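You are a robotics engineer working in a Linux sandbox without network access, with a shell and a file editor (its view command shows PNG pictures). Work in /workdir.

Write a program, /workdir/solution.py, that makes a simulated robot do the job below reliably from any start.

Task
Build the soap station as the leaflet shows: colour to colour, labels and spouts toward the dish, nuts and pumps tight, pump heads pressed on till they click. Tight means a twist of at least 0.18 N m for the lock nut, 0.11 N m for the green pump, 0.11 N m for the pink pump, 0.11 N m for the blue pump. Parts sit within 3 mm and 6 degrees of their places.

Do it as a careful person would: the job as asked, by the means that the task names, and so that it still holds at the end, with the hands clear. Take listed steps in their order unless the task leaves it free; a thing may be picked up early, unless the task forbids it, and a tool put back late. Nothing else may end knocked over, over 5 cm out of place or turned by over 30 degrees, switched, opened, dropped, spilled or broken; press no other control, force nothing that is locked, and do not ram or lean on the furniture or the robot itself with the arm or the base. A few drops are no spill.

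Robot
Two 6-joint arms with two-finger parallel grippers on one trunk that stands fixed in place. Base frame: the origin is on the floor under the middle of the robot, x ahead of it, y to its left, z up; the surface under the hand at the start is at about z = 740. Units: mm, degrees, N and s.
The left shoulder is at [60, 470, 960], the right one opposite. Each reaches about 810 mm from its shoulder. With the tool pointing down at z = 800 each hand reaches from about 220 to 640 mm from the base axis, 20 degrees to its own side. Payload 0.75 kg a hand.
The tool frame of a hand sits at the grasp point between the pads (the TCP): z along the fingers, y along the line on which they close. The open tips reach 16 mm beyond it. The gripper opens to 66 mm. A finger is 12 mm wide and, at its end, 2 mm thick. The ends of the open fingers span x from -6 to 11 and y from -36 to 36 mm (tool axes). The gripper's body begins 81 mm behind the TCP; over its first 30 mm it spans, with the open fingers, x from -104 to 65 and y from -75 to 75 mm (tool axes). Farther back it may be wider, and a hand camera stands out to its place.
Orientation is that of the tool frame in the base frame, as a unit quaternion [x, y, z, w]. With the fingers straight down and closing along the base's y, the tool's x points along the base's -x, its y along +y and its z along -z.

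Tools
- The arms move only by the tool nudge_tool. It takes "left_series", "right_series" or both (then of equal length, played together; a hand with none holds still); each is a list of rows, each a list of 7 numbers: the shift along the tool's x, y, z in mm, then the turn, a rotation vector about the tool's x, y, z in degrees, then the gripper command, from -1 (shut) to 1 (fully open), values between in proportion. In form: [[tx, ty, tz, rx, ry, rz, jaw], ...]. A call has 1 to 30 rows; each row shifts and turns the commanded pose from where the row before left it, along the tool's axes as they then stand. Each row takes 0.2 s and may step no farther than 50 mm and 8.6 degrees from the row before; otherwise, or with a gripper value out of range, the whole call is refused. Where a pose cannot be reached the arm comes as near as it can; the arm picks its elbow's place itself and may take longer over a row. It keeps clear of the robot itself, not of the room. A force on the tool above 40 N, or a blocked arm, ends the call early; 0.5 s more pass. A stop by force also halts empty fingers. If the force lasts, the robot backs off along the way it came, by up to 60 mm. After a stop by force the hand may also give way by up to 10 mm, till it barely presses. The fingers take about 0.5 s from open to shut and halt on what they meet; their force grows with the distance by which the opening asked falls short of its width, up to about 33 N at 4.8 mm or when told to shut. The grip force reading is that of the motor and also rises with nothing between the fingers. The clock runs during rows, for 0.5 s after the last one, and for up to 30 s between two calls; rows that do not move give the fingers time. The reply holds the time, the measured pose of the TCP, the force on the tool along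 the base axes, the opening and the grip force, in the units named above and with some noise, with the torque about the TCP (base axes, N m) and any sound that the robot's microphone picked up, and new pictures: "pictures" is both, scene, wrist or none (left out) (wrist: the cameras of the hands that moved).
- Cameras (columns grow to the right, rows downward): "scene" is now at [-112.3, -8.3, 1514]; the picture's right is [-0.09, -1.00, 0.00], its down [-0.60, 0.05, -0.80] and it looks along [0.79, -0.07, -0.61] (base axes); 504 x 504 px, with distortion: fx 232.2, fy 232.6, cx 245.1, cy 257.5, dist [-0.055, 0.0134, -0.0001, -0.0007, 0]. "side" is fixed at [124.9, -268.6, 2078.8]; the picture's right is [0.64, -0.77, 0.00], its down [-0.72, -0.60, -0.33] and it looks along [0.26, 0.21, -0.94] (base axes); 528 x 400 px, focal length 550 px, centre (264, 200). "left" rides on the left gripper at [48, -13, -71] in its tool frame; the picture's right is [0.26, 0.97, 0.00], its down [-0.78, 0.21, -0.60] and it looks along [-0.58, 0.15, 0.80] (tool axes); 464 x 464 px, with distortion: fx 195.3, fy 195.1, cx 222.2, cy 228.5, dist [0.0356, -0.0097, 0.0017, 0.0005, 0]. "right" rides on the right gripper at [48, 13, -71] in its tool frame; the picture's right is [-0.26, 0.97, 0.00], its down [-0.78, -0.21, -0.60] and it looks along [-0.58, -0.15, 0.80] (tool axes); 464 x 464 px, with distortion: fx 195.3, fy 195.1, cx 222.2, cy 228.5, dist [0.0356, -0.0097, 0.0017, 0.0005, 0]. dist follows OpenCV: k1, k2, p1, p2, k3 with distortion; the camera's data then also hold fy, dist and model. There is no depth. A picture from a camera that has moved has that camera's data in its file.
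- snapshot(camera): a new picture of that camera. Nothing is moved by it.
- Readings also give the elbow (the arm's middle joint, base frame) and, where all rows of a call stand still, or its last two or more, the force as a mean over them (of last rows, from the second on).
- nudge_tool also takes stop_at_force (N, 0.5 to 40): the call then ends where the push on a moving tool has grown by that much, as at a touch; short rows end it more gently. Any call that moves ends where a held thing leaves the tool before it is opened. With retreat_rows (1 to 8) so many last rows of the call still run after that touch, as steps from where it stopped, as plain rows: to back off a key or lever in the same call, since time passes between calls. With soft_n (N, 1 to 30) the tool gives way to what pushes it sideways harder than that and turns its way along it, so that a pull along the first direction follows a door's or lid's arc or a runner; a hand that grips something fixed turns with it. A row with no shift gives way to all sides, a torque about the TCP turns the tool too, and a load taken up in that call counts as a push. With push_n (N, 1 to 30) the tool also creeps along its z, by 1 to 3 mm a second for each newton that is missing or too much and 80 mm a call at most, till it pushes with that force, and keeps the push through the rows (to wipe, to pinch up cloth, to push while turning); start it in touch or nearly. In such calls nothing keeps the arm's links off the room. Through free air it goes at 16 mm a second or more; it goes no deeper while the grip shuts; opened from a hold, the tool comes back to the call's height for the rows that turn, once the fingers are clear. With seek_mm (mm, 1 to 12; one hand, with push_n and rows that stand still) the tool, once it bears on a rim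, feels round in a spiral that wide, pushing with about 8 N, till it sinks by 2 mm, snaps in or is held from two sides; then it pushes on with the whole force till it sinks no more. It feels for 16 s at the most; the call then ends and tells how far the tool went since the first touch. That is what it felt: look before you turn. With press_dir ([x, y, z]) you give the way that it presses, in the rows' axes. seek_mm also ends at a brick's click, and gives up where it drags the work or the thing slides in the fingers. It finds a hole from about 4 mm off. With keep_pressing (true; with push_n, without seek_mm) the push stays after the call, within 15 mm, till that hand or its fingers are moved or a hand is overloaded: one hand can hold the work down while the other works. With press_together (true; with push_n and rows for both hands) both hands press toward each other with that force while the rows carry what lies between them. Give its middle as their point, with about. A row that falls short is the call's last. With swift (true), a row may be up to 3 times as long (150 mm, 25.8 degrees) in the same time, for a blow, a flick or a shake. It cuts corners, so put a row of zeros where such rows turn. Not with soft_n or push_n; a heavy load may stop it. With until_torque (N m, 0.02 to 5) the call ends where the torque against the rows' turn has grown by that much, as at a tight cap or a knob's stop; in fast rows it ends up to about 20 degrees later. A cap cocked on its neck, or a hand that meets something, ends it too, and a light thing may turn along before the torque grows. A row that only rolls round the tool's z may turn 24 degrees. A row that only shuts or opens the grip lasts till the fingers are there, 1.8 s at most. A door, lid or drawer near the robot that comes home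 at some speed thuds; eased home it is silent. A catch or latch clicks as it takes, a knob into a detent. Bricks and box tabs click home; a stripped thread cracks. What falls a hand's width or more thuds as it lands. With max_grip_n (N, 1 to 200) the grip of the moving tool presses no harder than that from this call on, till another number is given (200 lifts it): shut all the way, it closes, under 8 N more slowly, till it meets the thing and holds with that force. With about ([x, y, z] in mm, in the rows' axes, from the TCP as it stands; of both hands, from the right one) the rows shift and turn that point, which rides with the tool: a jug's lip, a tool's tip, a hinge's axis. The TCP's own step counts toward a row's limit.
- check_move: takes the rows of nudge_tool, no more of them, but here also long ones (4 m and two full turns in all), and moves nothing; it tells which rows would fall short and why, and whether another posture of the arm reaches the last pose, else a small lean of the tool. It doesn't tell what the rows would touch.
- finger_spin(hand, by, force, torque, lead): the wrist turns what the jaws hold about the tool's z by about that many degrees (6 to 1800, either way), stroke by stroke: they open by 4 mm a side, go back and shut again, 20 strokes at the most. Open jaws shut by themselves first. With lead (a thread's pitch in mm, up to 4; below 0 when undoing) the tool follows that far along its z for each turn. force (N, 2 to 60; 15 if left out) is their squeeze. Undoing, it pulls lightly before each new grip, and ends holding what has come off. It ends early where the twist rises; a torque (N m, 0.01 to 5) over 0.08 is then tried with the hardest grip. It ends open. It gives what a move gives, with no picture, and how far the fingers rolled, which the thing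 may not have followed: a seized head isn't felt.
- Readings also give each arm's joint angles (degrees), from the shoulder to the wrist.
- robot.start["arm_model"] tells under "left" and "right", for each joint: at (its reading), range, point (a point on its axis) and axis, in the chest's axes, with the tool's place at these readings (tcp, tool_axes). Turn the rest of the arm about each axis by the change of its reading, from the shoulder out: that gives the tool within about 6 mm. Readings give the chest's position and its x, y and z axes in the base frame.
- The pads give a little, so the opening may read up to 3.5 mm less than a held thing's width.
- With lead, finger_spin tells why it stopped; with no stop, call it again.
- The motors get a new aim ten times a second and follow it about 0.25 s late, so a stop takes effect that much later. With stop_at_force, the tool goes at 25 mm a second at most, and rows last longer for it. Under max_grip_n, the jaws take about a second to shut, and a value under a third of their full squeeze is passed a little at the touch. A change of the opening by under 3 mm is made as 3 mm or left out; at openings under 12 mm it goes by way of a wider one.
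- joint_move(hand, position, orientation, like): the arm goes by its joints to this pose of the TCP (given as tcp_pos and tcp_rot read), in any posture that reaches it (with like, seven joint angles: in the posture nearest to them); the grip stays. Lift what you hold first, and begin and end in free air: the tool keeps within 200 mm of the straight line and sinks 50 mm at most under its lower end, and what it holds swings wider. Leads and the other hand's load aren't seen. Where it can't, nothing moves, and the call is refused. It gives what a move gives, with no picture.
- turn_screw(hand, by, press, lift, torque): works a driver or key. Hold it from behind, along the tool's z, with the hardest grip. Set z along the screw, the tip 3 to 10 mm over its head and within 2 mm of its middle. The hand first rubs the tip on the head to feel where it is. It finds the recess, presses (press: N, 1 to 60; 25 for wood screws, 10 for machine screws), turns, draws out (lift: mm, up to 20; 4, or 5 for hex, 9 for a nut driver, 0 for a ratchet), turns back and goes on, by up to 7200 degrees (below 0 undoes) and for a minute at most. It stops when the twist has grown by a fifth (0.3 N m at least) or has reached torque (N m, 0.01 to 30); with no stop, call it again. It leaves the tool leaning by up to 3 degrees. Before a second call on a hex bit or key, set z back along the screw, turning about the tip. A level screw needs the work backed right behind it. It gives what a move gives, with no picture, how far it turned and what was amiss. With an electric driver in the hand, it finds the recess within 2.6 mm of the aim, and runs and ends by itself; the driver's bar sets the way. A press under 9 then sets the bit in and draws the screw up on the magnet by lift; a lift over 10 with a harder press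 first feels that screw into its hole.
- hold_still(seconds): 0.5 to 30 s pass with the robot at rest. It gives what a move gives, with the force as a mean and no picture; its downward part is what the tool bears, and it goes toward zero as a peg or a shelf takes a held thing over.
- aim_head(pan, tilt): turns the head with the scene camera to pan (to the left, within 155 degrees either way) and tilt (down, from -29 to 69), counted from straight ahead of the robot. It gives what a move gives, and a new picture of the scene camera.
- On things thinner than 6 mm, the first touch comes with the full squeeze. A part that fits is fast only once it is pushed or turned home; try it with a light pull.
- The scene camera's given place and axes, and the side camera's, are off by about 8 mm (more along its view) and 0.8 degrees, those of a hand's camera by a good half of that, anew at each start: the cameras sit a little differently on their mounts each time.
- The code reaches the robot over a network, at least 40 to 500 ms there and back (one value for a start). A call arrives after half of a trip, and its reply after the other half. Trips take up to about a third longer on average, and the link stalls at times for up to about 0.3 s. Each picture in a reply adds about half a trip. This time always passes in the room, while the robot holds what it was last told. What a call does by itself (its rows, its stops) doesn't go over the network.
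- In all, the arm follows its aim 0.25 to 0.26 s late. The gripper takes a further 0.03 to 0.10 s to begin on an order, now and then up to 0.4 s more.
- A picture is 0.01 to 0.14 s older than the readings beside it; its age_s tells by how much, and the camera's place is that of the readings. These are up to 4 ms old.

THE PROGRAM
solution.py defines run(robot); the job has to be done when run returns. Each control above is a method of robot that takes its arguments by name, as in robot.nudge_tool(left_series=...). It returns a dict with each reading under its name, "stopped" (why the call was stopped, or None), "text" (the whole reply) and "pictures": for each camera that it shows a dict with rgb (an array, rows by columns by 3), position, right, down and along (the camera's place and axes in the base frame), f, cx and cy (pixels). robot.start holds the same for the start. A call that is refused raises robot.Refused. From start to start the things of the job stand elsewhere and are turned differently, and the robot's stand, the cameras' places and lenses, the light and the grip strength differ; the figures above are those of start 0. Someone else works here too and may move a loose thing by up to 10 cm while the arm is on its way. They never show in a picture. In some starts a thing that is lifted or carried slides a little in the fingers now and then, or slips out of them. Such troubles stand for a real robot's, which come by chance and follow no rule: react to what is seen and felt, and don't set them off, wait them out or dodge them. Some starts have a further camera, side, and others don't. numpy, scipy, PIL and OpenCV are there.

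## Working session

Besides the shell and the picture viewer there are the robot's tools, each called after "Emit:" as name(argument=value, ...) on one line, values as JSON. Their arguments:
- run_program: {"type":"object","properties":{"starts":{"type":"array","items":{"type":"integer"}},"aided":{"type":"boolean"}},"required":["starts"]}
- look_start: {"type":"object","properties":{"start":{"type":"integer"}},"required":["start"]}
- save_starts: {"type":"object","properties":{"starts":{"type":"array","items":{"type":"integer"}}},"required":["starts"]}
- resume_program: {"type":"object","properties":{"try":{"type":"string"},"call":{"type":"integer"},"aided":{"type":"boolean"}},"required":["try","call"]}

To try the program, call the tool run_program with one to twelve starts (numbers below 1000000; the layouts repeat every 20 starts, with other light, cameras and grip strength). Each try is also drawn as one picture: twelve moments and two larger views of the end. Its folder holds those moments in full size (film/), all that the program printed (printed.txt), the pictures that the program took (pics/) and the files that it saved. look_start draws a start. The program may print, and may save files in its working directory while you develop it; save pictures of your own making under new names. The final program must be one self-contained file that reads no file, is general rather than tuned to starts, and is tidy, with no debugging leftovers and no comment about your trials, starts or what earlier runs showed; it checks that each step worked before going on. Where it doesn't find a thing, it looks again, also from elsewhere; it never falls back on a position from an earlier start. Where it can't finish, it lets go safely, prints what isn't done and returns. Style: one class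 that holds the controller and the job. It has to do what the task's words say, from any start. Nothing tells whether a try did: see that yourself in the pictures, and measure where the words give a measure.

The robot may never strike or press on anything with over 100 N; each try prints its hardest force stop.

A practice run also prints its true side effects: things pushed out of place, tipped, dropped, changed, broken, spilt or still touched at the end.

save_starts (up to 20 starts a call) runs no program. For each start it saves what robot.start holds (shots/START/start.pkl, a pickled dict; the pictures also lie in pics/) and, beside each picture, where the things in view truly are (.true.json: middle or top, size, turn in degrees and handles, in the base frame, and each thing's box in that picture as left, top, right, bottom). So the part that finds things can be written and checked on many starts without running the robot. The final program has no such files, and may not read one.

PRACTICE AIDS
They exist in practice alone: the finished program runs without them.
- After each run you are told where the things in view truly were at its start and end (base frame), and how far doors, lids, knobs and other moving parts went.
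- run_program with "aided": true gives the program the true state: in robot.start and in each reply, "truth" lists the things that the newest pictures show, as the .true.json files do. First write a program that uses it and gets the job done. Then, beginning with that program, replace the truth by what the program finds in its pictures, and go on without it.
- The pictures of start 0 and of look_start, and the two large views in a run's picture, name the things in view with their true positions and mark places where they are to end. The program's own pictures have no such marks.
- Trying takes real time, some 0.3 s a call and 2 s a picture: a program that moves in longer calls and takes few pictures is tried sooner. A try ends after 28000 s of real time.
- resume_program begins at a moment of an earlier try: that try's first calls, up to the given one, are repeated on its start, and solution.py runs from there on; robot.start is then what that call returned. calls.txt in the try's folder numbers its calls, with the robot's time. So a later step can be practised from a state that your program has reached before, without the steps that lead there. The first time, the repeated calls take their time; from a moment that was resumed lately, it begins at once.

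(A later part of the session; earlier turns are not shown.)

```bash
cd /workdir && cat src/e_core.py
```

```text
class Trouble(Exception):
    """A step did not work."""


class SoapStation:
    """Keeps an estimate of the arms' errors and of where the things are, moves the arms, and does the job."""

    # ------------------------------------------------------------ the estimate

    def __init__(self, robot):
        self.robot, self.things, self.trays, self.rng = robot, {}, [], np.random.default_rng(0)
        self.floor = TABLE + TALLEST
        self.cov = np.zeros((0, 0))
        self.jitter = self.reserve(np.zeros(6))
        self.arms = [self.make_arm(name, side) for name, side in (('left', 1), ('right', -1))]
        self.read(robot.start)
        for arm in self.arms:
            arm.aim = arm.q - sag(arm.q)

    def reserve(self, sigmas):
        """Makes room in the covariance for further unknowns, and tells their indices."""
        first = len(self.cov)
        self.cov = np.pad(self.cov, (0, len(sigmas)))
        self.cov[first:, first:] = np.diag(np.square(sigmas))
        return np.arange(first, len(self.cov))

    def make_arm(self, name, side):
        start = self.robot.start
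        shoulder = np.array([60.0, 470.0 * side, 0]) + start['chest position']
        sigmas = np.array(ARM_ERRORS)
        if side > 0:
            sigmas[[12, 13, 17]] = 0  # the left shoulder fixes the frame in which things are told
        return Record(name=name, side=side, shoulder=shoulder, base=shift(*shoulder), offset=np.zeros(6),
                      mount=inv(self.tcp(start, name)) @ make_view(start['pictures'][name]).pose,
                      slot=self.reserve(sigmas), lead=np.zeros(6), jaw=1.0, held=None)

    def add_thing(self, name, pose, sigmas):
        """Takes a thing to lie loose at this pose, with these deviations along and about the base's axes."""
        slot = self.things[name].slot if name in self.things else self.reserve(np.zeros(6))
        thing = self.things.setdefault(name, Record(name=name, model=model_of(name), kind=kind_of(name), slot=slot))
        thing.seat, thing.turned, thing.twist, thing.clicked = None, 0.0, 0.0, False
        self.assume(thing, None, pose, sigmas, frame(pose[:3, :3].T))
        return thing

    def assume(self, thing, parent, pose, sigmas, about=np.eye(4)):
        """Starts afresh on where a thing is: at this pose, in the frame of a parent thing, a hand or the base."""
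        thing.parent, thing.pose = parent, pose
        self.renew(thing.slot, 0)
        self.cov[np.ix_(thing.slot, thing.slot)] = spread(sigmas, about)

    def renew(self, slot, sigmas):
        self.cov[slot, :] = self.cov[:, slot] = 0
        self.cov[slot, slot] = np.square(sigmas)

    def loosen(self, slot, sigmas):
        self.cov[slot, slot] += np.square(sigmas)

    def pose_of(self, item):
        """The true pose of a thing or of an arm's tool."""
        if item is None:
            return np.eye(4)
        if hasattr(item, 'shoulder'):
            return self.tool_at(item, item.q)
        return self.pose_of(item.parent) @ item.pose

    @staticmethod
    def tool_at(arm, q):
        return arm.base @ forward(ORIGIN, q + arm.offset)

    @staticmethod
    def joints_for(arm, tool):
        return inverse(ORIGIN, inv(arm.base) @ tool) - arm.offset

    def dependence(self, item):
        """The small motions of a thing or tool, in the base frame, that a unit of each unknown makes."""
        if item is None:
            return np.zeros((6, len(self.cov)))
        if hasattr(item, 'shoulder'):
            h = self.dependence(None)
            h[:, item.slot[:6]] = adjoint(item.base) @ jacobian(ORIGIN, item.q + item.offset)
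            h[:, item.slot[12:]] = adjoint(item.base)
            h[:, self.jitter] = adjoint(self.pose_of(item))
        else:
            h = self.dependence(item.parent)
            h[:, item.slot] = adjoint(self.pose_of(item))
        return h

    def match(self, view, model, pose, dependence, behind=(), doubt=0.0):
        """Fits a model, expected at pose, to a hand's picture; doubt is a further covariance of that pose."""
        arm = view.arm
        camera = self.pose_of(arm) @ arm.mount
        h = dependence - self.dependence(arm)
        h[:, arm.slot[6:12]] -= adjoint(camera)
        h = adjoint(inv(pose)) @ h
        expected, cov = inv(camera) @ pose, h @ self.cov @ h.T + spread((0.15,) * 6) + doubt
        fit = fit_pose(view, model, expected, cov, [(other, inv(camera) @ at) for other, at in behind])
        fit.h, fit.prior, fit.away = h, cov, untwist(inv(expected) @ fit.pose)
        return fit

    def absorb(self, fit, least):
        """Corrects the estimate by a fit, if that is convincing."""
        fit.good = fit.share >= least and fit.count >= 14 and fit.off < 6
        if fit.good:
            gain = self.cov @ fit.h.T @ inv(np.eye(6) + fit.info @ (fit.prior + spread((0.02 * norm(fit.away),) * 6)))
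            self.correct(gain @ (fit.info @ fit.away + fit.pull))
            self.cov -= gain @ fit.info @ fit.h @ self.cov
            self.cov = (self.cov + self.cov.T) / 2
        return fit

    def correct(self, change):
        for arm in self.arms:
            arm.offset = arm.offset + change[arm.slot[:6]]
            arm.mount = arm.mount @ twist(change[arm.slot[6:12]])
            arm.base = arm.base @ twist(change[arm.slot[12:]])
        for thing in self.things.values():
            thing.pose = thing.pose @ twist(change[thing.slot])

    def see(self, view, thing, least=0.5):
        """Measures a thing in the newest picture, allowing that it has slid if it then fits clearly better."""
        known = view, thing.model, self.pose_of(thing), self.dependence(thing), self.bodies(thing)
        fit = self.match(*known)
        if fit.share < 0.8 or fit.off > 4:
            doubt = self.slack(thing)
            slid = self.match(*known, doubt)
            if slid.share > least + 0.1 and slid.count > 1.15 * fit.count * (fit.off < 4) + 8:
                self.cov[np.ix_(thing.slot, thing.slot)] += doubt
                fit = slid
        return self.absorb(fit, least)

    def watch(self, view, *things):
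        return [self.see(view, thing) for thing in things]

    def slack(self, thing):
        """The covariance of the ways in which a thing may have slid: in the fingers, on its seat or on the table."""
        if hasattr(thing.parent, 'shoulder'):
            return spread((3, 0.3, 3, 1, 5, 2), inv(thing.pose) @ shift(z=10))
        if thing.parent is not None:
            return spread((0.3, 0.3, 3, 0.3, 0.3, 0) if thing.kind.twist else (1.5, 1.5, 3, 2, 2, 3))
        return spread((5, 5, 0.5, 0.3, 0.3, 4), frame(thing.pose[:3, :3].T))

    def see_fingers(self, view):
        """Measures where the camera sits on the hand, from the outline of the empty fingers."""
        arm, bare = view.arm, Record(**{**vars(view), 'covered': 0 * view.covered})
        parts = fingers_at(arm.width)
        edges = [np.c_[place(pose, model.edges[:, :3]), model.edges[:, 3:]] for model, pose in parts]
        both = shape(edges, [box((0, 1), (0, 1), (100, 101))])
        fit = self.absorb(self.match(bare, both, self.pose_of(arm), self.dependence(arm)), 0.6)
        self.cover(view)
        return fit

    def cover(self, view):
        """Marks the part of a hand's picture that its fingers hide."""
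        height, width = view.covered.shape
        uv = np.stack(np.meshgrid(np.arange(1.5, width, 4), np.arange(1.5, height, 4)), -1)
        ends, mask = 150 * rays(view, uv), False
        for model, pose in fingers_at(view.arm.width):
            camera = inv(pose) @ view.arm.mount
            mask = mask | hidden(model.planes, place(camera, ends), camera[:3, 3], 1.5)
        view.covered = cv2.resize(mask.reshape(uv.shape[:2]).astype(np.float32), (width, height))

    # ------------------------------------------------------------ moving

    @staticmethod
    def tcp(reply, name):
        return frame(Rotation.from_quat(reply[name + '_tcp_rot']).as_matrix(), reply[name + '_tcp_pos'])

    def read(self, reply):
        for arm in self.arms:
            arm.q = inverse(arm.shoulder, self.tcp(reply, arm.name))
            arm.width = reply[arm.name + '_grip_width']
        self.reply = reply

    def play(self, arm, aims, look=False, **options):
        """Sends the arm's aim through these joint angles, one a row, and returns a picture if asked to look."""
        rows, at = [], forward(ORIGIN, arm.aim)
        for aim in [*aims, aims[-1]]:
            goal = forward(ORIGIN, aim)
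            step = untwist(inv(at) @ goal)
            count = int(max(norm(step[:3]) / 49, norm(step[3:]) / 8.5)) + 1
            for left in range(count, 0, -1):
                step = untwist(inv(at) @ goal) / left
                rows.append([*map(float, step), arm.jaw])
                at = at @ twist(step)
        arm.aim = aims[-1]
        for first in range(0, len(rows), 30):
            view = self.nudge(arm, rows[first:first + 30], look and first + 30 >= len(rows), **options)
            if self.reply['stopped']:
                arm.aim, arm.lead = arm.q, np.zeros(6)
                if not options:
                    raise Trouble(f'the {arm.name} arm was stopped: {self.reply["stopped"]}')
                break
        return view

    def nudge(self, arm, rows, look, **options):
        self.read(self.robot.nudge_tool(**{arm.name + '_series': rows}, pictures='wrist' if look else 'none', **options))
        if not look:
            return None
        view = make_view(self.reply['pictures'][arm.name])
        view.arm, view.q = arm, arm.q
        self.cover(view)
        self.renew(self.jitter, (0.2, 0.2, 0.2, 0.08, 0.08, 0.08))
        self.loosen(arm.slot[:6], 0.015)
        return view

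    def follow(self, arm, path, look=False, push=None, **options):
        """Moves through joint angles, each aim leading its joint by the friction. With push (N), it expects contact."""
        aims, aim, last, moved = [], arm.aim, arm.q, np.zeros(6, bool)
        for q in path:
            moving = np.abs(q - last) > 0.04
            last = np.where(moving, q, last)
            arm.lead = np.where(moving, np.sign(q - (path[len(aims) - 1] if aims else arm.q)), arm.lead)
            moved |= moving
            aim = np.where(moved, last - sag(q) + arm.lead * friction(q), aim)
            aims.append(aim)
        if push is not None:
            strain = self.strain(arm, path[-1], push)
            aims += [aim + strain * share for share in eased(norm(push) / 3)]
        view = self.play(arm, aims, look, **options)
        if push is None:
            rest, band = arm.q - sag(arm.q), friction(arm.q)
            arm.aim = np.where(moved, 0.3 * arm.aim + 0.7 * (rest + arm.lead * band), np.clip(arm.aim, rest - band, rest + band))
        return view

    def strain(self, arm, q, force):
        """The lead of the aims that makes the tool push with this force."""
        motion = adjoint(inv(shift(*self.tool_at(arm, q)[:3, 3])) @ arm.base) @ jacobian(ORIGIN, q + arm.offset)
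        return motion[:3].T @ force / STIFFNESS

    def line(self, arm, start, goal, pace=25.0):
        """The joint angles along a straight way, at pace mm a row."""
        step = untwist(inv(start) @ goal)
        shares = eased(max(norm(step[:3]) / pace, norm(step[3:]) / min(7, pace / 2)))
        return [self.joints_for(arm, start @ twist(step * share)) for share in shares]

    def swing(self, arm, start, goal, pace):
        """The joint angles along an even way between two postures."""
        tools = [forward(ORIGIN, start + (goal - start) * share) for share in np.linspace(0, 1, 7)]
        steps = np.array([untwist(inv(a) @ b) for a, b in zip(tools, tools[1:])])
        rows = 6 * max(norm(steps[:, :3], axis=1).max() / pace, norm(steps[:, 3:], axis=1).max() / 8)
        return [start + (goal - start) * share for share in eased(rows)]

    def slide(self, arm, goal, pace=25.0, **options):
        return self.follow(arm, self.line(arm, self.pose_of(arm), goal, pace), **options)

    def relax(self, arm):
        """Takes the strain off the joints, so that the hand stays where it is when it lets go."""
        arm.lead = np.zeros(6)
        self.play(arm, [arm.aim + (arm.q - sag(arm.q) - arm.aim) * share for share in (0.4, 0.8, 1)])

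    def look(self, arm):
        return self.play(arm, [arm.aim], look=True)

    def set_jaws(self, arm, width, look=False, **options):
        arm.jaw = float(np.clip(width / 33 - 1, -1, 1))
        return self.play(arm, [arm.aim], look, **options)

    # ------------------------------------------------------------ keeping clear

    def bodies(self, *but):
        return [(thing.model, self.pose_of(thing)) for thing in self.things.values() if all(thing is not other for other in but)]

    def obstacles(self, *but):
        return np.vstack([place(pose, model.skin) for model, pose in self.bodies(*but)] + [np.zeros((0, 3))])

    def clearance(self, arm, q, points, width, load=None, limit=20.0):
        """The least distance, up to limit, of hand, forearm and load (model, pose in the hand) from points and table."""
        frames = [arm.base @ link for link in links(ORIGIN, q + arm.offset)]
        bodies = [(model, frames[6] @ pose) for model, pose in fingers_at(width) + [(PALM, np.eye(4))] + ([load] if load else [])]
        lowest = min(place(pose, model.corners)[:, 2].min() for model, pose in bodies)
        return gap_to(points, bodies + [(FOREARM_BODY, frames[3])], min(limit, lowest - self.floor))

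    def raised(self, arm, q, level):
        """A posture with the tool as at q but no lower than level, drawn toward the shoulder as far as need be."""
        tool = self.tool_at(arm, q)
        tool[2, 3] = max(tool[2, 3], level)
        inward = unit((arm.shoulder - tool[:3, 3]) * (1, 1, 0))
        for pull in range(0, 200, 10):
            above = self.joints_for(arm, shift(*inward * pull) @ tool)
            if above[2] > min(q[2], 32) - 0.1:
                break
        above[5] = q[5] + wrap(above[5] - q[5])
        return np.clip(above, np.minimum(q, JOINT_LOW), np.maximum(q, JOINT_HIGH))

    def travel(self, arm, goal, look=False, margin=14.0):
        """Goes to a tool pose in free air, by the lowest way that keeps clear of everything."""
        end = self.joints_for(arm, goal)
        load = (arm.held.model, arm.held.pose) if arm.held else None
        points, width = self.obstacles(arm.held), arm.width if arm.held else max(arm.width, 33 * (arm.jaw + 1))
        ends = [(self.tool_at(arm, q)[:3, 3], self.clearance(arm, q, points, width, load)) for q in (arm.q, end)]

        def spare(q):
            at = self.tool_at(arm, q)[:3, 3]
            needed = min(margin, *(gap - 1.5 + 0.15 * norm(at - point) for point, gap in ends))
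            return self.clearance(arm, q, points, width, load, margin) - needed

        best = None
        for level in range(770 if arm.held else 890, 1080, 30):
            stops = [arm.q, self.raised(arm, arm.q, level), self.raised(arm, end, level), end]
            legs = [(a, b) for a, b in zip(stops, stops[1:]) if np.abs(a - b).max() > 0.05] or [(arm.q, end)]
            least = min(spare(q) for a, b in legs for q in self.swing(arm, a, b, 14))
            if best is None or least > best[0]:
                best = least, legs
            if least >= 0:
                break
        if best[0] < -margin / 2:
            raise Trouble(f'the {arm.name} arm has no clear way')
        path = [q for a, b in best[1] for q in self.swing(arm, a, b, 30 if arm.held else 44)]
        return self.follow(arm, path, look)

    def park(self, arm):
        self.travel(arm, pointing(arm.shoulder + (250, 40 * arm.side, 70), 0))

    def make_room(self, arm):
        for other in self.arms:
            if other is not arm and norm(self.pose_of(other)[:2, 3] - other.shoulder[:2]) > 300:
                self.park(other)

    def viewpoint(self, arm, target, distance, yaw, tilt, lean=0.0):
        """The tool pose from which the hand's camera shows a point in the free part of its picture."""
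        tool = pointing(ORIGIN, yaw, tilt, lean)
        return shift(*target - place(tool, arm.mount[:3, 3] + distance * unit((-0.33, 0.08 * arm.side, 0.94)))) @ tool
```

```bash
cd /workdir && cat src/f_handle.py src/g_fasten.py
```

```text
    # ------------------------------------------------------------ choosing a grip

    def awkwardness(self, arm, tools, lift):
        """For an array of tool poses: how hard it is to be there and lift mm higher."""
        usable, cost = (np.abs(tools[..., 2, 1]) < 0.6) & (tools[..., 2, 2] < -0.6), np.full(tools.shape[:-2], np.inf)
        tools = tools[usable]
        cost[usable] = np.maximum(*(effort(self.joints_for(arm, shift(z=z) @ tools)) for z in (0, lift)))
        cost[usable] += 2.1 * (1 + tools[:, 2, 2]) + 3 * tools[:, 2, 1] ** 2
        return cost

    def crowding(self, arm, tool, width, points):
        """How near the hand comes to other things on its way down to a tool pose."""
        gap = min(self.clearance(arm, self.joints_for(arm, withdrawn(tool, z)), points, width + 8, limit=6) for z in (0, 15, 40, 70))
        return np.inf if gap < 0 else 3 * (1 - gap / 6) ** 2

    @staticmethod
    def headroom(thing):
        """How high over its seat a thing is brought before it goes in."""
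        return thing.kind.entry + 20 - thing.model.corners[:, 2].min()

    def plan(self, thing, start, goals, arms, choice=None):
        """The best arm, grip and goal for taking a thing from the start pose to one of the goals."""
        kind, points, known = thing.kind, self.obstacles(thing), {}
        choice = choice or kind.grips
        poses, own = np.array([grip.pose for grip in choice]), np.array([grip.cost for grip in choice])
        costs = np.array([own + self.awkwardness(arm, start @ poses, kind.lift)
                          + self.awkwardness(arm, np.array(goals)[:, None] @ poses, self.headroom(thing)) for arm in arms])
        best = Record(cost=np.inf)
        for index in np.argsort(costs, None):
            a, s, g = np.unravel_index(index, costs.shape)
            cost = costs[a, s, g]
            if cost >= best.cost:
                break
            for tool in (start @ poses[g], goals[s] @ poses[g]):
                key = a, (tool.round(2) + 0.0).tobytes()
                if key not in known and cost < best.cost:
                    known[key] = self.crowding(arms[a], tool, choice[g].width, points)
                cost += known.get(key, 0)
            if cost < best.cost:
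                best = Record(cost=cost, arm=arms[a], grip=choice[g], goal=goals[s])
        return best

    # ------------------------------------------------------------ taking and putting

    def miss(self, arm, goal):
        """How far the fingertips, or the foot of what they hold, lie to the side of where they would at goal."""
        points = np.array([(0, -20, TIP), (0, 20, TIP)])
        if arm.held:
            corners = arm.held.model.corners
            points = place(arm.held.pose, corners[corners[:, 2] < corners[:, 2].min() + 1])
        return norm((place(self.pose_of(arm), points) - place(goal, points))[:, :2], axis=1).max()

    def trim(self, arm, goal, point):
        """The joint angles that take out a small error at a point of the tool with the wrist alone."""
        tool = self.pose_of(arm)
        there = shift(*-place(tool, point))
        motion = adjoint(there @ arm.base) @ jacobian(ORIGIN, arm.q + arm.offset)
        error = untwist(there @ goal @ inv(there @ tool))
        rows = np.diag([1, 1, 0, 0.3, 0.3, 1])
        return arm.q + np.r_[0, 0, 0, np.linalg.lstsq(rows @ motion[:, 3:], rows @ error, rcond=None)[0]]

    def steer(self, arm, goal, watch, point=TIP * Z, tolerance=0.6, tries=4):
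        """Brings the tool to goal(), which follows the estimate, looking at the watched things after each move."""
        for _ in range(tries):
            error = untwist(inv(self.pose_of(arm) @ shift(*point)) @ goal() @ shift(*point))
            if norm(error[:3]) > 2.5 or norm(error[3:]) > 1.5:
                self.slide(arm, goal(), 15)
            view = self.follow(arm, [self.trim(arm, goal(), point)], look=True)
            fits = [self.see(view, thing) for thing in watch]
            if self.miss(arm, goal()) < tolerance:
                break
        return fits

    def lower(self, arm, depth, pace=6.0, push=None):
        """Goes straight down, and tells how far it fell short."""
        goal = shift(z=-depth) @ self.pose_of(arm)
        self.slide(arm, goal, pace, push=None if push is None else -push * Z)
        return self.pose_of(arm)[2, 3] - goal[2, 3]

    def grasp(self, arm, thing, grip):
        """Grips a thing where it is, and tells its pose in the hand."""
        def above(height):
            return withdrawn(self.pose_of(thing) @ grip.pose, height)

        def height():
            return self.pose_of(arm)[2, 3] - above(0)[2, 3]

        tip, points = place(above(0), TIP * Z), self.obstacles()
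        clear = np.clip(points[norm((points - tip)[:, :2], axis=1) < 45, 2].max() - tip[2] + 8, 20, 90)
        arm.jaw = float(min((grip.width + 20) / 33 - 1, 1))
        view = self.travel(arm, above(clear + 25), look=True)
        if not self.see(view, thing).good:
            raise Trouble(f'the {thing.name} is not where it was')
        if not self.steer(arm, lambda: above(clear), [thing], tolerance=1.5)[0].good:
            raise Trouble(f'the {thing.name} has moved')
        points = self.obstacles(thing)
        spare = self.clearance(arm, self.joints_for(arm, above(0)), points, grip.width, limit=14)
        self.set_jaws(arm, grip.width + np.clip(1.3 * spare, 7, 18))
        self.steer(arm, lambda: above(0), [thing], tolerance=1.0, tries=2)
        if abs(height()) > 1:
            self.lower(arm, height())
        self.set_jaws(arm, 0)
        note('gripped', thing.name, arm.width, 'of', grip.width, untwist(inv(self.pose_of(arm)) @ above(0)))
        if not -4.5 < arm.width - grip.width < 2:
            raise Trouble(f'the {thing.name} is not in the fingers')
        slip = untwist(inv(self.pose_of(arm)) @ above(0)) * (1, 0, 1, 0, 1, 0)
        return twist(slip) @ inv(grip.pose)

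    def take(self, arm, thing, grip):
        self.assume(thing, arm, self.grasp(arm, thing, grip), (0.5, 0.3, 0.4, 0.6, 0.8, 1.2), grip.pose)
        self.loosen(arm.slot[:6], 0.05)
        arm.held, arm.span = thing, arm.width
        self.see(self.lift(arm), thing)

    def lift(self, arm):
        """Raises the held thing from its place, first drawing it out from under whatever lies over it."""
        thing, tool = arm.held, self.pose_of(arm)
        points, load = self.obstacles(thing), (thing.model, thing.pose)

        def room(aside):
            way = [aside * share + 8 * Z for share in (0.3, 0.6, 1)] + [aside + z * Z for z in range(25, 100, 15)]
            gaps = [self.clearance(arm, self.joints_for(arm, shift(*move) @ tool), points, arm.width, load, 8) for move in way]
            return min(gaps) + np.mean(gaps) - norm(aside) / 100

        if self.pose_of(thing)[2, 2] < 0.7:
            aside = max([ORIGIN] + [heading(yaw) * far for far in (35, 70) for yaw in range(0, 360, 30)], key=room)
            note('lift', aside, room(aside))
            self.slide(arm, shift(z=10) @ tool, 6)
            tool = shift(*aside) @ tool
            self.slide(arm, shift(z=10) @ tool, 10)
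        return self.slide(arm, shift(z=thing.kind.lift) @ tool, 12, look=True)

    def release(self, arm, parent, pose, sigmas):
        """Opens the fingers and draws the hand up, clear of the thing."""
        thing = arm.held
        self.assume(thing, parent, pose, sigmas)
        arm.held = None
        self.set_jaws(arm, arm.width + 12)
        return self.slide(arm, shift(z=40) @ self.pose_of(arm), 12, look=True)

    def sink(self, arm, goal, point, depth):
        """One step down that may meet something, the wrist first taking out the sideways error."""
        trimmed = self.trim(arm, goal, point)
        below = self.tool_at(arm, trimmed)
        below[2, 3] = self.pose_of(arm)[2, 3] - depth
        self.follow(arm, [trimmed, *self.line(arm, self.tool_at(arm, trimmed), below, 3)], push=ORIGIN)

    def seek(self, arm):
        """Lets the hand feel round for the opening."""
        down = [float(v) for v in inv(self.pose_of(arm))[:3, :3] @ -Z]
        self.play(arm, [arm.aim], push_n=5, seek_mm=4, press_dir=down)
        self.relax(arm)

    def insert(self, arm, above, watch):
        """Sets the held thing into its opening; above(height) is the tool's pose with it that high over its seat."""
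        thing, kind = arm.held, arm.held.kind
        foot, inside = thing.pose[:3, 3], max(kind.entry - 9, (kind.entry + 3 * kind.rest) / 4)

        def height():
            return place(self.pose_of(arm), foot)[2] - place(above(0), foot)[2]

        for attempt in range(8):
            aside = shift(*heading(137 * attempt) * 0.25 * attempt)
            self.steer(arm, lambda: aside @ above(kind.entry + 4), [*watch, thing], foot, tries=3)
            note('hover', self.off_seat(thing))
            stalls = 0
            while stalls < 3 and height() > inside:
                before = height()
                self.sink(arm, aside @ above(before), foot, 3.5)
                stalls += before - height() < 1.2
                note('sunk', self.off_seat(thing))
            if height() > inside and kind.rest and attempt:
                self.seek(arm)
                note('sought', self.off_seat(thing))
            if height() <= inside + 1:
                self.lower(arm, height() - kind.rest, 5, 2)
                note('down', self.off_seat(thing))
                return
            self.lower(arm, height() - kind.entry - 8)
        raise Trouble(f'the {thing.name} does not go in')
    # ------------------------------------------------------------ screwing and pressing

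    def accesses(self, points, action):
        """The ways in which the fingertips may come down on each of these points, tilted away from a shoulder."""
        most, usual = (6, 3) if action == 'screw' else (30, 15)
        for arm, tilt in itertools.product(self.arms, np.linspace(0, most, 5)):
            outward = np.tile(np.eye(4), (len(points), 1, 1))
            outward[:, :3, :3] = Rotation.from_rotvec(np.outer(bearing((points - arm.shoulder).T) * RAD, Z)).as_matrix()
            outward[:, :3, 3] = points
            tools = outward @ pointing(ORIGIN, 0, tilt) @ shift(z=-TIP)
            yield Record(arm=arm, tilt=tilt, tools=tools, cost=self.awkwardness(arm, tools, 10) + (tilt / usual) ** 2)

    def access(self, point, action):
        """The best arm for working down on a point, and its tool's pose, told from that point."""
        way = min(self.accesses(point[None], action), key=lambda way: way.cost[0])
        if way.cost[0] == np.inf:
            raise Trouble('no arm reaches that far')
        self.make_room(way.arm)
        return way.arm, shift(*-point) @ way.tools[0]

    def roll(self, arm, angle, step=24.0, look=False, **options):
        """Turns the last joint alone; tells the torque that it then bears, and whether it was stopped."""
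        count, aim = int(abs(angle) / step) + 1, arm.aim + angle * np.eye(6)[5]
        view = self.nudge(arm, [[0, 0, 0, 0, 0, float(angle / count), arm.jaw]] * count, look, **options)
        torque = -np.dot(self.reply[arm.name + '_ft_torque'], self.tcp(self.reply, arm.name)[:3, 2])
        stopped, arm.aim = self.reply['stopped'], arm.q if self.reply['stopped'] else aim
        if stopped:
            view = self.play(arm, [np.r_[aim[:5], arm.q[5]]], look)
        note('roll', arm.q[5].round(1), 'torque %.3f' % torque, arm.width)
        return Record(torque=torque * np.sign(angle), stopped=stopped, view=view)

    def screw(self, thing):
        """Runs a nut or pump down its thread by strokes of the wrist, and tightens it."""
        stand, kind = self.things['stand'], thing.kind
        arm, tool = self.access(place(self.pose_of(stand), (*thing.seat[:2, 3], BAR_TOP)), 'screw')
        width, watch, frictions, push = kind.grips[0].width, [stand, self.things['bar'], thing], [0.11], 0

        def goal(height=0.0):
            axis = place(self.pose_of(stand), (*thing.pose[:2, 3], BAR_TOP + 12))
            pose = shift(*axis + height * Z) @ tool @ shift(z=8.5 - 0.25 * angle_between(tool[:3, 2], -Z))
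            return pose @ turn(Z, -STROKE / 2 - self.joints_for(arm, pose)[5])

        arm.jaw = (width + 13) / 33 - 1
        self.watch(self.travel(arm, goal(55), look=True), *watch)
        self.steer(arm, lambda: goal(32), watch, tolerance=1.5)
        for stroke in range(14):
            self.steer(arm, goal, watch, 8 * Z, tolerance=1.0, tries=3)
            self.level(arm, goal()[2, 3])
            self.set_jaws(arm, 0)
            note('stroke', stroke, arm.name, 'left', self.off_seat(thing)[:3], untwist(inv(goal()) @ self.pose_of(arm)), arm.width)
            if abs(arm.width - width + 1) > 3:
                raise Trouble(f'the {thing.name} is not in the fingers')
            if push:
                self.follow(arm, [arm.q], push=-push * Z)
            yaw = yaw_of(self.pose_of(stand))
            if self.run_down(arm, thing):
                thing.twist = max(thing.twist, self.tighten(arm, thing, np.mean(frictions)))
            if push:
                self.relax(arm)
            self.set_jaws(arm, width + 13)
            thing.seated = thing.twist > 0.6 * kind.twist
            self.loosen(thing.slot, (0, 0, 1.5, 0, 0, 0))
            thing.pose[2, 3] = thing.seat[2, 3] + kind.rest * max(1 - thing.turned / kind.travel, 0) * (not thing.seated)
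            if thing.twist > kind.twist + 0.06:
                self.watch(self.slide(arm, shift(z=40) @ self.pose_of(arm), 12, look=True), *watch)
                return
            back = self.roll(arm, -STROKE / 2 - arm.q[5], look=True)
            frictions.append(back.torque)
            self.watch(back.view, stand)
            if abs(wrap(yaw_of(self.pose_of(stand)) - yaw)) > 4:
                push = min(push + 5, 10)
        raise Trouble(f'the {thing.name} does not get tight')

    def run_down(self, arm, thing):
        """One stroke, slow and watched where the thread may end; tells whether it met resistance."""
        stand = self.things['stand']
        yaw = yaw_of(self.pose_of(stand))
        while arm.q[5] < STROKE / 2 - 30:
            free, left, before = 0.8 * thing.kind.travel - thing.turned, STROKE / 2 - arm.q[5], arm.q[5]
            if free > 60:
                turned = self.roll(arm, min(free, left), 24, until_torque=0.07)
            else:
                turned = self.roll(arm, min(75, left), 10, look=True, until_torque=0.07)
                if not self.see(turned.view, stand).good or abs(wrap(yaw_of(self.pose_of(stand)) - yaw)) > 4:
                    turned.stopped = True
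            thing.turned += arm.q[5] - before
            if turned.stopped:
                return True
        return False

    def tighten(self, arm, thing, friction):
        """Turns on by small steps until the twist has clearly passed the one asked for, and tells the twist reached."""
        twists, best = [], 0.0
        while len(twists) < 9 and best <= thing.kind.twist + 0.08 and arm.q[5] < JOINT_HIGH[5] and arm.width > 15:
            twists.append(self.roll(arm, 3).torque - friction)
            best = max(best, sum(twists[-3:]) / 3)
        note('twist', thing.name, best)
        return best

    def level(self, arm, height):
        """Brings the tool to within a little of a height."""
        for _ in range(3):
            excess = self.pose_of(arm)[2, 3] - height
            if -1.5 < excess < 2.5:
                break
            self.lower(arm, excess - 0.5)

    def press(self, thing):
        """Presses a head onto its pump with the shut fingers, until it clicks."""
        stand = self.things['stand']
        watch = stand, self.things['bar'], thing

        def top():
            return place(self.pose_of(thing), thing.model.corners[:, 2].max() * Z)

        arm, tool = self.access(top(), 'press')
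        arm.jaw = -1.0
        self.watch(self.travel(arm, shift(*top() + 30 * Z) @ tool, look=True), *watch)
        self.steer(arm, lambda: shift(*top() + 5 * Z) @ tool, watch, tolerance=1.0)
        self.lower(arm, place(self.pose_of(arm), TIP * Z)[2] - top()[2], 3, 2)
        aim, force = arm.aim, 0
        while not thing.clicked and force < 36 and not self.reply['stopped']:
            force += 4
            self.play(arm, [aim + self.strain(arm, arm.q, -share * Z) for share in (force - 2, force)], max_grip_n=200)
            thing.clicked = any(word in self.reply.get('heard', '') for word in ('snap', 'click'))
            note('press', force, place(inv(self.pose_of(stand)), place(self.pose_of(arm), TIP * Z)), self.reply[arm.name + '_force'])
        self.relax(arm)
        thing.pose[2, 3] -= thing.kind.rest * thing.clicked
        self.watch(self.slide(arm, shift(z=30) @ self.pose_of(arm), 8, look=True), *watch)
        if not thing.clicked:
            raise Trouble(f'the {thing.name} does not click')
```

```bash
cd /workdir && cat src/g_stand.py src/g_survey.py
```

```text
    # ------------------------------------------------------------ bringing the stand within reach

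    def on_stand(self):
        return [thing for thing in self.things.values() if thing.parent is self.things['stand']]

    def free_for_stand(self, poses, gap):
        """Which of these poses leave the stand on the table between the trays, and gap mm from everything."""
        stand = self.things['stand']
        points = np.unique((self.obstacles(stand, *self.on_stand())[:, :2] / 4).round(), axis=0) * 4
        free = []
        for pose in poses:
            near = points[(np.abs(points - pose[:2, 3]) < 150).all(1)]
            outside = np.abs((near - pose[:2, 3]) @ pose[:2, :2]) - STAND_HALF
            free.append((outside.max(1) > gap).all() and pose[0, 3] - np.abs(pose[0, :2]) @ STAND_HALF > self.front - 1)
        return np.array(free)

    def stand_places(self):
        low, high = sorted(tray.pose[1, 3] for tray in self.trays)
        poses = np.array([upright(self.front + depth + np.abs(heading(yaw)[:2]) @ STAND_HALF, y, TABLE, yaw)
                          for yaw in range(0, 360, 15) for depth in (3, 20, 45, 75, 110) for y in np.arange(low + 180, high - 180, 9)])
        return poses[self.free_for_stand(poses, 9)]

    def reach_costs(self, step, poses):
        """How hard a step is with the stand at each of these poses, its posts and bottles in the way of the hand."""
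        thing, seats = self.things[step.name], poses @ step.seat
        if step.action != 'put':
            return np.min([way.cost for way in self.accesses(seats[:, :3, 3], step.action)], 0)
        choice, start = thing.kind.grips, self.pose_of(thing)
        tools, tilts = np.array([grip.pose for grip in choice]), np.array([grip.tilt for grip in choice])
        row = np.array([(x, ROW, z, 1) for x in np.linspace(*POSTS, 5) for z in (60, 90, 119)])
        row, costs = (poses @ row.T)[:, :3].transpose(0, 2, 1).reshape(-1, 3), np.full(len(poses), np.inf)
        for arm in self.arms:
            reach = [grip.cost for grip in choice] + self.awkwardness(arm, start @ tools, thing.kind.lift)
            taking = np.tile(reach[:, None], len(poses))
            for g in np.flatnonzero(reach < 7):
                gap = distances(PALM.planes, place(inv(start @ tools[g]), row)).reshape(len(poses), -1).min(1)
                taking[g] += np.where(gap < 8, np.inf, 2 * (gap < 14))
            if thing.model.period == 0:
                taking = np.array([taking[tilts == tilt].min(0) for tilt in tilts])
            for g in np.flatnonzero(taking.min(1) < 7):
                for yaw in (0, 180) if thing.model.period == 180 else (0,):
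                    putting = self.awkwardness(arm, seats @ turn(Z, yaw) @ tools[g], self.headroom(thing))
                    costs = np.minimum(costs, taking[g] + putting)
        return costs

    def best_place(self, steps):
        """Where the stand should be for the first of these steps, so that it is moved seldom, and early; None: here."""
        poses = np.array([self.pose_of(self.things['stand']), *self.places])
        brink = 0.2 * (poses[:, 0, 3] - np.abs(poses[:, 0, :2]) @ STAND_HALF < self.front + 10)
        near = norm((poses - poses[0])[:, :2] @ (120, 0, 0, 1), axis=1) < 35
        total, moving = np.zeros(len(poses)), 0.0
        for later, step in enumerate(reversed(steps)):
            if step.costs is None:
                step.costs = self.reach_costs(step, self.places)
            costs = np.where(step.stuck & near, np.inf, np.r_[self.reach_costs(step, poses[:1]), step.costs + 0.05])
            total = np.minimum(costs + brink, 1000) + np.minimum(total, total.min() + moving)
            moving = 9 - 0.1 * later - 3 * (step.name == 'dish')
        total += moving * (np.arange(len(poses)) > 0) + norm(poses[:, :2, 0] - poses[0, :2, 0], axis=1)
        return poses[total.argmin()] if total.argmin() else None

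    def stand_route(self, start, goal):
        """Poses along a way on the table, turning the stand where there is room for it."""
        middle = np.mean([tray.pose[1, 3] for tray in self.trays])
        turning = wrap(yaw_of(goal) - yaw_of(start))
        (x, y), (to_x, to_y), routes = start[:2, 3], goal[:2, 3], []
        for bend in [[]] + [[(self.front + 140, middle + aside, share) for share in (0, 1)] for aside in (0, -12, 12)]:
            stops = np.array([(x, y, 0), *bend, (to_x, to_y, 1)]) * (1, 1, turning) + (0, 0, yaw_of(start))
            ways = [np.linspace(a, b, int(norm((b - a) / (9, 9, 4))) + 2)[1:] for a, b in zip(stops, stops[1:])]
            poses = np.array([upright(a, b, TABLE, yaw) for a, b, yaw in np.vstack(ways)])
            routes.append((np.sum(~self.free_for_stand(poses, 3)), len(poses), poses))
        return min(routes, key=lambda route: route[:2])[2]

    def stand_grips(self):
        middle = self.things[list(self.pockets)[1] + ' bottle']
        if middle.parent is None:
            return grips(59.7, 20, LENGTHWISE, (0, ROW)) + [
                grip for x in (-28.5, 28.5) for grip in grips(11.1, 18, (-90, 90), (x, ROW), cost=0.3)]
        return grips(43.7, 74, LENGTHWISE, middle.pose[:2, 3])

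    def drag_stand(self, goal):
        """Slides the stand over the table to a pose, gripping anew where an arm can follow no farther."""
        stand = self.things['stand']
        for _ in range(5):
            start = self.pose_of(stand)
            if norm(place(start, stand.model.corners) - place(goal, stand.model.corners), axis=1).max() < 9:
                return
            route, points, best = self.stand_route(start, goal), self.obstacles(), Record(cost=np.inf)
            for arm, grip in itertools.product(self.arms, self.stand_grips()):
                costs = np.maximum.accumulate(self.awkwardness(arm, np.array([start, *route]) @ grip.pose, 0))[1:]
                count = np.sum(costs < 6)
                cost = grip.cost + costs[count - 1] + (len(route) - count) + 6 * (count < len(route)) if count else np.inf
                if cost < best.cost:
                    cost += self.crowding(arm, start @ grip.pose, grip.width, points)
                if cost < best.cost:
                    best = Record(cost=cost, arm=arm, grip=grip, route=route[:count])
            if best.cost == np.inf:
                break
            arm = best.arm
            note('drag', arm.name, best.grip.tilt, best.grip.width, len(best.route), 'of', len(route), untwist(start), untwist(goal))
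            self.make_room(arm)
            hold = inv(self.grasp(arm, stand, best.grip))
            self.follow(arm, [self.joints_for(arm, pose @ hold) for pose in best.route])
            last, lead = best.route[-1] @ hold, ORIGIN
            for _ in range(5):
                lag = (last - self.pose_of(arm))[:3, 3] * (1, 1, 0)
                note('lag', lag)
                if norm(lag) < 3:
                    break
                lead = lead + 0.7 * lag
                self.follow(arm, [self.joints_for(arm, shift(*lead) @ last)], push=ORIGIN)
            self.relax(arm)
            end = self.pose_of(arm) @ inv(hold)
            self.assume(stand, None, upright(*end[:2, 3], TABLE, yaw_of(end)), (4, 4, 0.3, 0.1, 0.1, 3))
            self.set_jaws(arm, arm.width + 12)
            self.see(self.slide(arm, shift(z=70) @ self.pose_of(arm), 12, look=True), stand)
            self.inspect(stand)
            note('dragged', untwist(self.pose_of(stand)))
    # ------------------------------------------------------------ looking round

    def look_round(self, arm, target, count, distances=(250, 330)):
        """Yields pictures of a point, taken from well-spread places and with the wrist in many postures."""
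        points, postures, marks = self.obstacles(arm.held), [], []
        for _ in range(600):
            yaw, tilt, lean = bearing(target - arm.shoulder) + self.rng.uniform(-160, 160), *self.rng.uniform((-25, -22), (35, 22))
            tool = self.viewpoint(arm, target, self.rng.uniform(*distances), yaw, tilt, lean)
            q = self.joints_for(arm, tool)
            if effort(q) < 2.5 and self.clearance(arm, q, points, 66, None, 25) >= 25:
                postures.append(q)
                marks.append(np.r_[place(tool, arm.mount[:3, 3]) / 60, q[3:] / (40, 40, 120)])
            if len(postures) >= 12 * count:
                break
        chosen, gaps = [], -np.array([effort(q) for q in postures])
        while len(chosen) < min(count, len(postures)):
            chosen.append(gaps.argmax())
            gaps = norm(np.array(marks)[:, None] - np.array(marks)[chosen], axis=2).min(1)
        arm.jaw = arm.jaw if arm.held else 1.0
        for q in sorted((postures[k] for k in chosen), key=lambda q: -q[5] * np.sign(arm.q[5])):
            yield self.travel(arm, self.tool_at(arm, q), look=True)

    def nearest_arm(self, point):
        arm = min(self.arms, key=lambda arm: norm(point - arm.shoulder))
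        self.make_room(arm)
        return arm

    def posed(self, views):
        """The hands' pictures, each with its camera's pose as it is now estimated."""
        for view in views:
            view.pose = self.tool_at(view.arm, view.q) @ view.arm.mount
        return views

    def floor_at(self, point):
        inside = any((np.abs(place(inv(tray.pose), point)[:2]) < (130, 110)).all() for tray in self.trays)
        return TRAY_FLOOR if inside else TABLE

    def locate(self, name, views, centre, radius, cell=2, tries=4):
        """The best fit of a thing to these pictures, within radius of centre."""
        model, kind, fits = model_of(name), kind_of(name), []
        floor = TRAY_FLOOR if kind else TABLE
        others = self.bodies(self.things.get(name), *(arm.held for arm in self.arms))
        solids = [body for body in others if kind and all(body[0] is not tray.model for tray in self.trays)]

        def attempt(seed, rest):
            fit = fit_views(views, model, seed, (1.5 * cell, 1.5 * cell, 2, 0.5, 0.5, 4), others)
            rise = fit.pose[2, 3] - rest[2, 3] - floor
            fits.append(Record(**vars(fit), rest=rest, score=fit.share * min(fit.count * cell / 120, 1) - 0.004 * abs(rise)))

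        for rest in kind.poses if kind else [np.eye(4)]:
            seeds = likely_poses(views, model, shift(z=floor) @ rest, centre, radius, cell)
            for seed in itertools.islice((seed for seed in seeds if gap_to(place(seed, model.skin[::3]), solids, 0) > -4), tries):
                attempt(seed, rest)
        if not fits:
            return Record(share=0.0, count=0)
        best = max(fits, key=lambda fit: fit.score)
        for along in (-9, -4.5, 4.5, 9) if model.size > 60 else ():
            attempt(best.pose @ shift(along), best.rest)
        best = max(fits, key=lambda fit: fit.score)
        note('locate', name, 'share %.2f n %d' % (best.share, best.count), untwist(best.pose))
        leaning = fit_views(views, model, best.pose, (3, 3, 4, 6, 6, 4), others)
        if kind and leaning.share > best.share + 0.06:
            return Record(**vars(leaning), sigmas=(2, 2, 2, 2, 2, 2))
        flat = upright(*best.pose[:2, 3], self.floor_at(best.pose[:3, 3]) if kind else TABLE, yaw_of(best.pose @ inv(best.rest)))
        return Record(pose=flat @ best.rest, share=best.share, count=best.count, sigmas=(2.5, 2.5, 0.5, 0.3, 0.3, 2))

    def search(self, name, centre, views=()):
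        """Finds a thing in these pictures, else in new ones, taken round centre and then ever farther from it."""
        cell, least = (2, 0.52) if kind_of(name) else (3, 0.55)
        spots = [centre] * (1 + bool(views)) + [centre + 190 * heading(angle) for angle in (90, -90, 180, 0, 135, -135, 45, -45)]
        for spot in spots:
            spot = np.r_[spot[:2], TABLE + 25]
            views = self.posed(views or list(self.look_round(self.nearest_arm(spot), spot, 5, (270, 330))))
            fit = self.locate(name, views, spot, 170, cell) if views else None
            if fit and fit.share > least and fit.count > 60:
                thing = self.add_thing(name, fit.pose, fit.sigmas)
                if name.endswith('bottle'):
                    self.find_label(thing, views)
                return thing
            views = ()
        raise Trouble(f'the {name} is not to be found')

    def labels(self, bottle, views):
        """For each of a bottle's four faces, how much speaks for its bearing the label."""
        hue, pose = HUE[bottle.name.split()[0]], self.pose_of(bottle)
        return np.array([label_evidence(self.posed(views), pose @ turn(Z, yaw), hue, self.bodies(bottle)) for yaw in range(0, 360, 90)])

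    def find_label(self, bottle, views):
        """Turns the estimate of a bottle so that its front is the face with the label."""
        evidence, centre = self.labels(bottle, views), place(self.pose_of(bottle), bottle.model.centre)
        for _ in range(3):
            if np.diff(np.sort(evidence))[-1] < 0.6:
                evidence += self.labels(bottle, list(self.look_round(self.nearest_arm(centre), centre, 3)))
        note('label', bottle.name, evidence)
        self.assume(bottle, bottle.parent, bottle.pose @ turn(Z, 90 * evidence.argmax()), (2, 2, 1, 0.5, 0.5, 2))

    def inspect(self, thing):
        """Makes sure of where a thing is, and searches for it if it is not where it was."""
        centre, views, seen = place(self.pose_of(thing), thing.model.centre), [], 0
        for view in self.look_round(self.nearest_arm(centre), centre, 5, (220, 300)):
            views.append(view)
            fit = self.see(view, thing, 0.6)
            seen += fit.good
            if seen >= 2 and 2 * seen > len(views):
                return
        self.search(thing.name, centre, views)

    def find_stand(self):
        """Finds the stand, the colours of its pockets and the leaflet with the head's camera."""
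        hues = np.array([HUE[colour][:3] for colour in COLOURS])
        for pan, tilt in ((0, 50), (15, 42), (-15, 42), (0, 58), (35, 50), (-35, 50)):
            self.read(self.robot.aim_head(pan=pan, tilt=tilt))
            view = make_view(self.reply['pictures']['scene'])
            stand = self.locate('stand', [view], (480, 8 * pan), 400, 4, 12)
            if stand.share < 0.55:
                continue
            spots = place(inv(view.pose) @ stand.pose, [(x, ROW, 25) for x in POCKETS])
            tints = lookup(blurred(view, 1.0), pixels(view, spots)[None])[0] @ hues.T
            order = max(itertools.permutations(range(3)), key=lambda order: tints[range(3), order].sum())
            leaflet = self.locate('leaflet', [view], stand.pose[:2, 3] + (250, 0), 200, 8)
            if tints[range(3), order].min() > 0.4 and leaflet.share > 0.35:
                self.pockets = {COLOURS[k]: x for k, x in zip(order, POCKETS)}
                self.add_thing('leaflet', leaflet.pose @ shift(x=-25), np.zeros(6))
                return self.add_thing('stand', stand.pose, (12, 12, 0.3, 0.1, 0.1, 1.5))
        raise Trouble('the stand is not to be found')

    def survey(self):
        """Measures the arms' errors on the stand, and finds the trays and the parts."""
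        for arm in self.arms:
            self.park(arm)
        stand, sides = self.find_stand(), []
        for arm in self.arms:
            self.make_room(arm)
            views = []
            for aside, count in ((0, 6), (275 * arm.side, 5)):
                spot = stand.pose[:3, 3] + (0, aside, 22)
                for view in self.look_round(arm, spot, count, (265, 330)):
                    self.see_fingers(view)
                    self.see(view, stand, 0.6)
                    views.append(view)
            sides.append(Record(spot=spot, views=views, near=views[-count:]))
        self.find_parts(sides)

    def find_parts(self, sides):
        everything = self.posed([view for side in sides for view in side.views])
        leaflet = self.things['leaflet']
        fit = self.locate('leaflet', everything[::2], leaflet.pose[:2, 3], 70, 4)
        if fit.share > 0.5:
            leaflet.pose = fit.pose
        sides.sort(key=lambda side: -self.locate('bottle tray', side.near, side.spot, 120, 3).share)
        contents = [f'{colour} {part}' for part in ('bottle', 'head', 'pump') for colour in COLOURS], ['bar', 'dish', 'grid', 'nut 1', 'nut 2']
        for side, name, parts in zip(sides, ('bottle tray', 'parts tray'), contents):
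            self.trays.append(self.search(name, side.spot, side.near))
            for part in parts:
                self.search(part, self.trays[-1].pose[:3, 3], side.near)
        for colour in COLOURS:
            self.find_label(self.things[colour + ' bottle'], sides[0].views)
        if self.things['bar'].pose[2, 3] > TRAY_FLOOR + 8:
            self.add_thing('supports', self.things['bar'].pose, np.zeros(6))
        self.floor = TABLE
        self.front = min(place(tray.pose, tray.model.corners)[:, 0].min() for tray in self.trays) - 15
```

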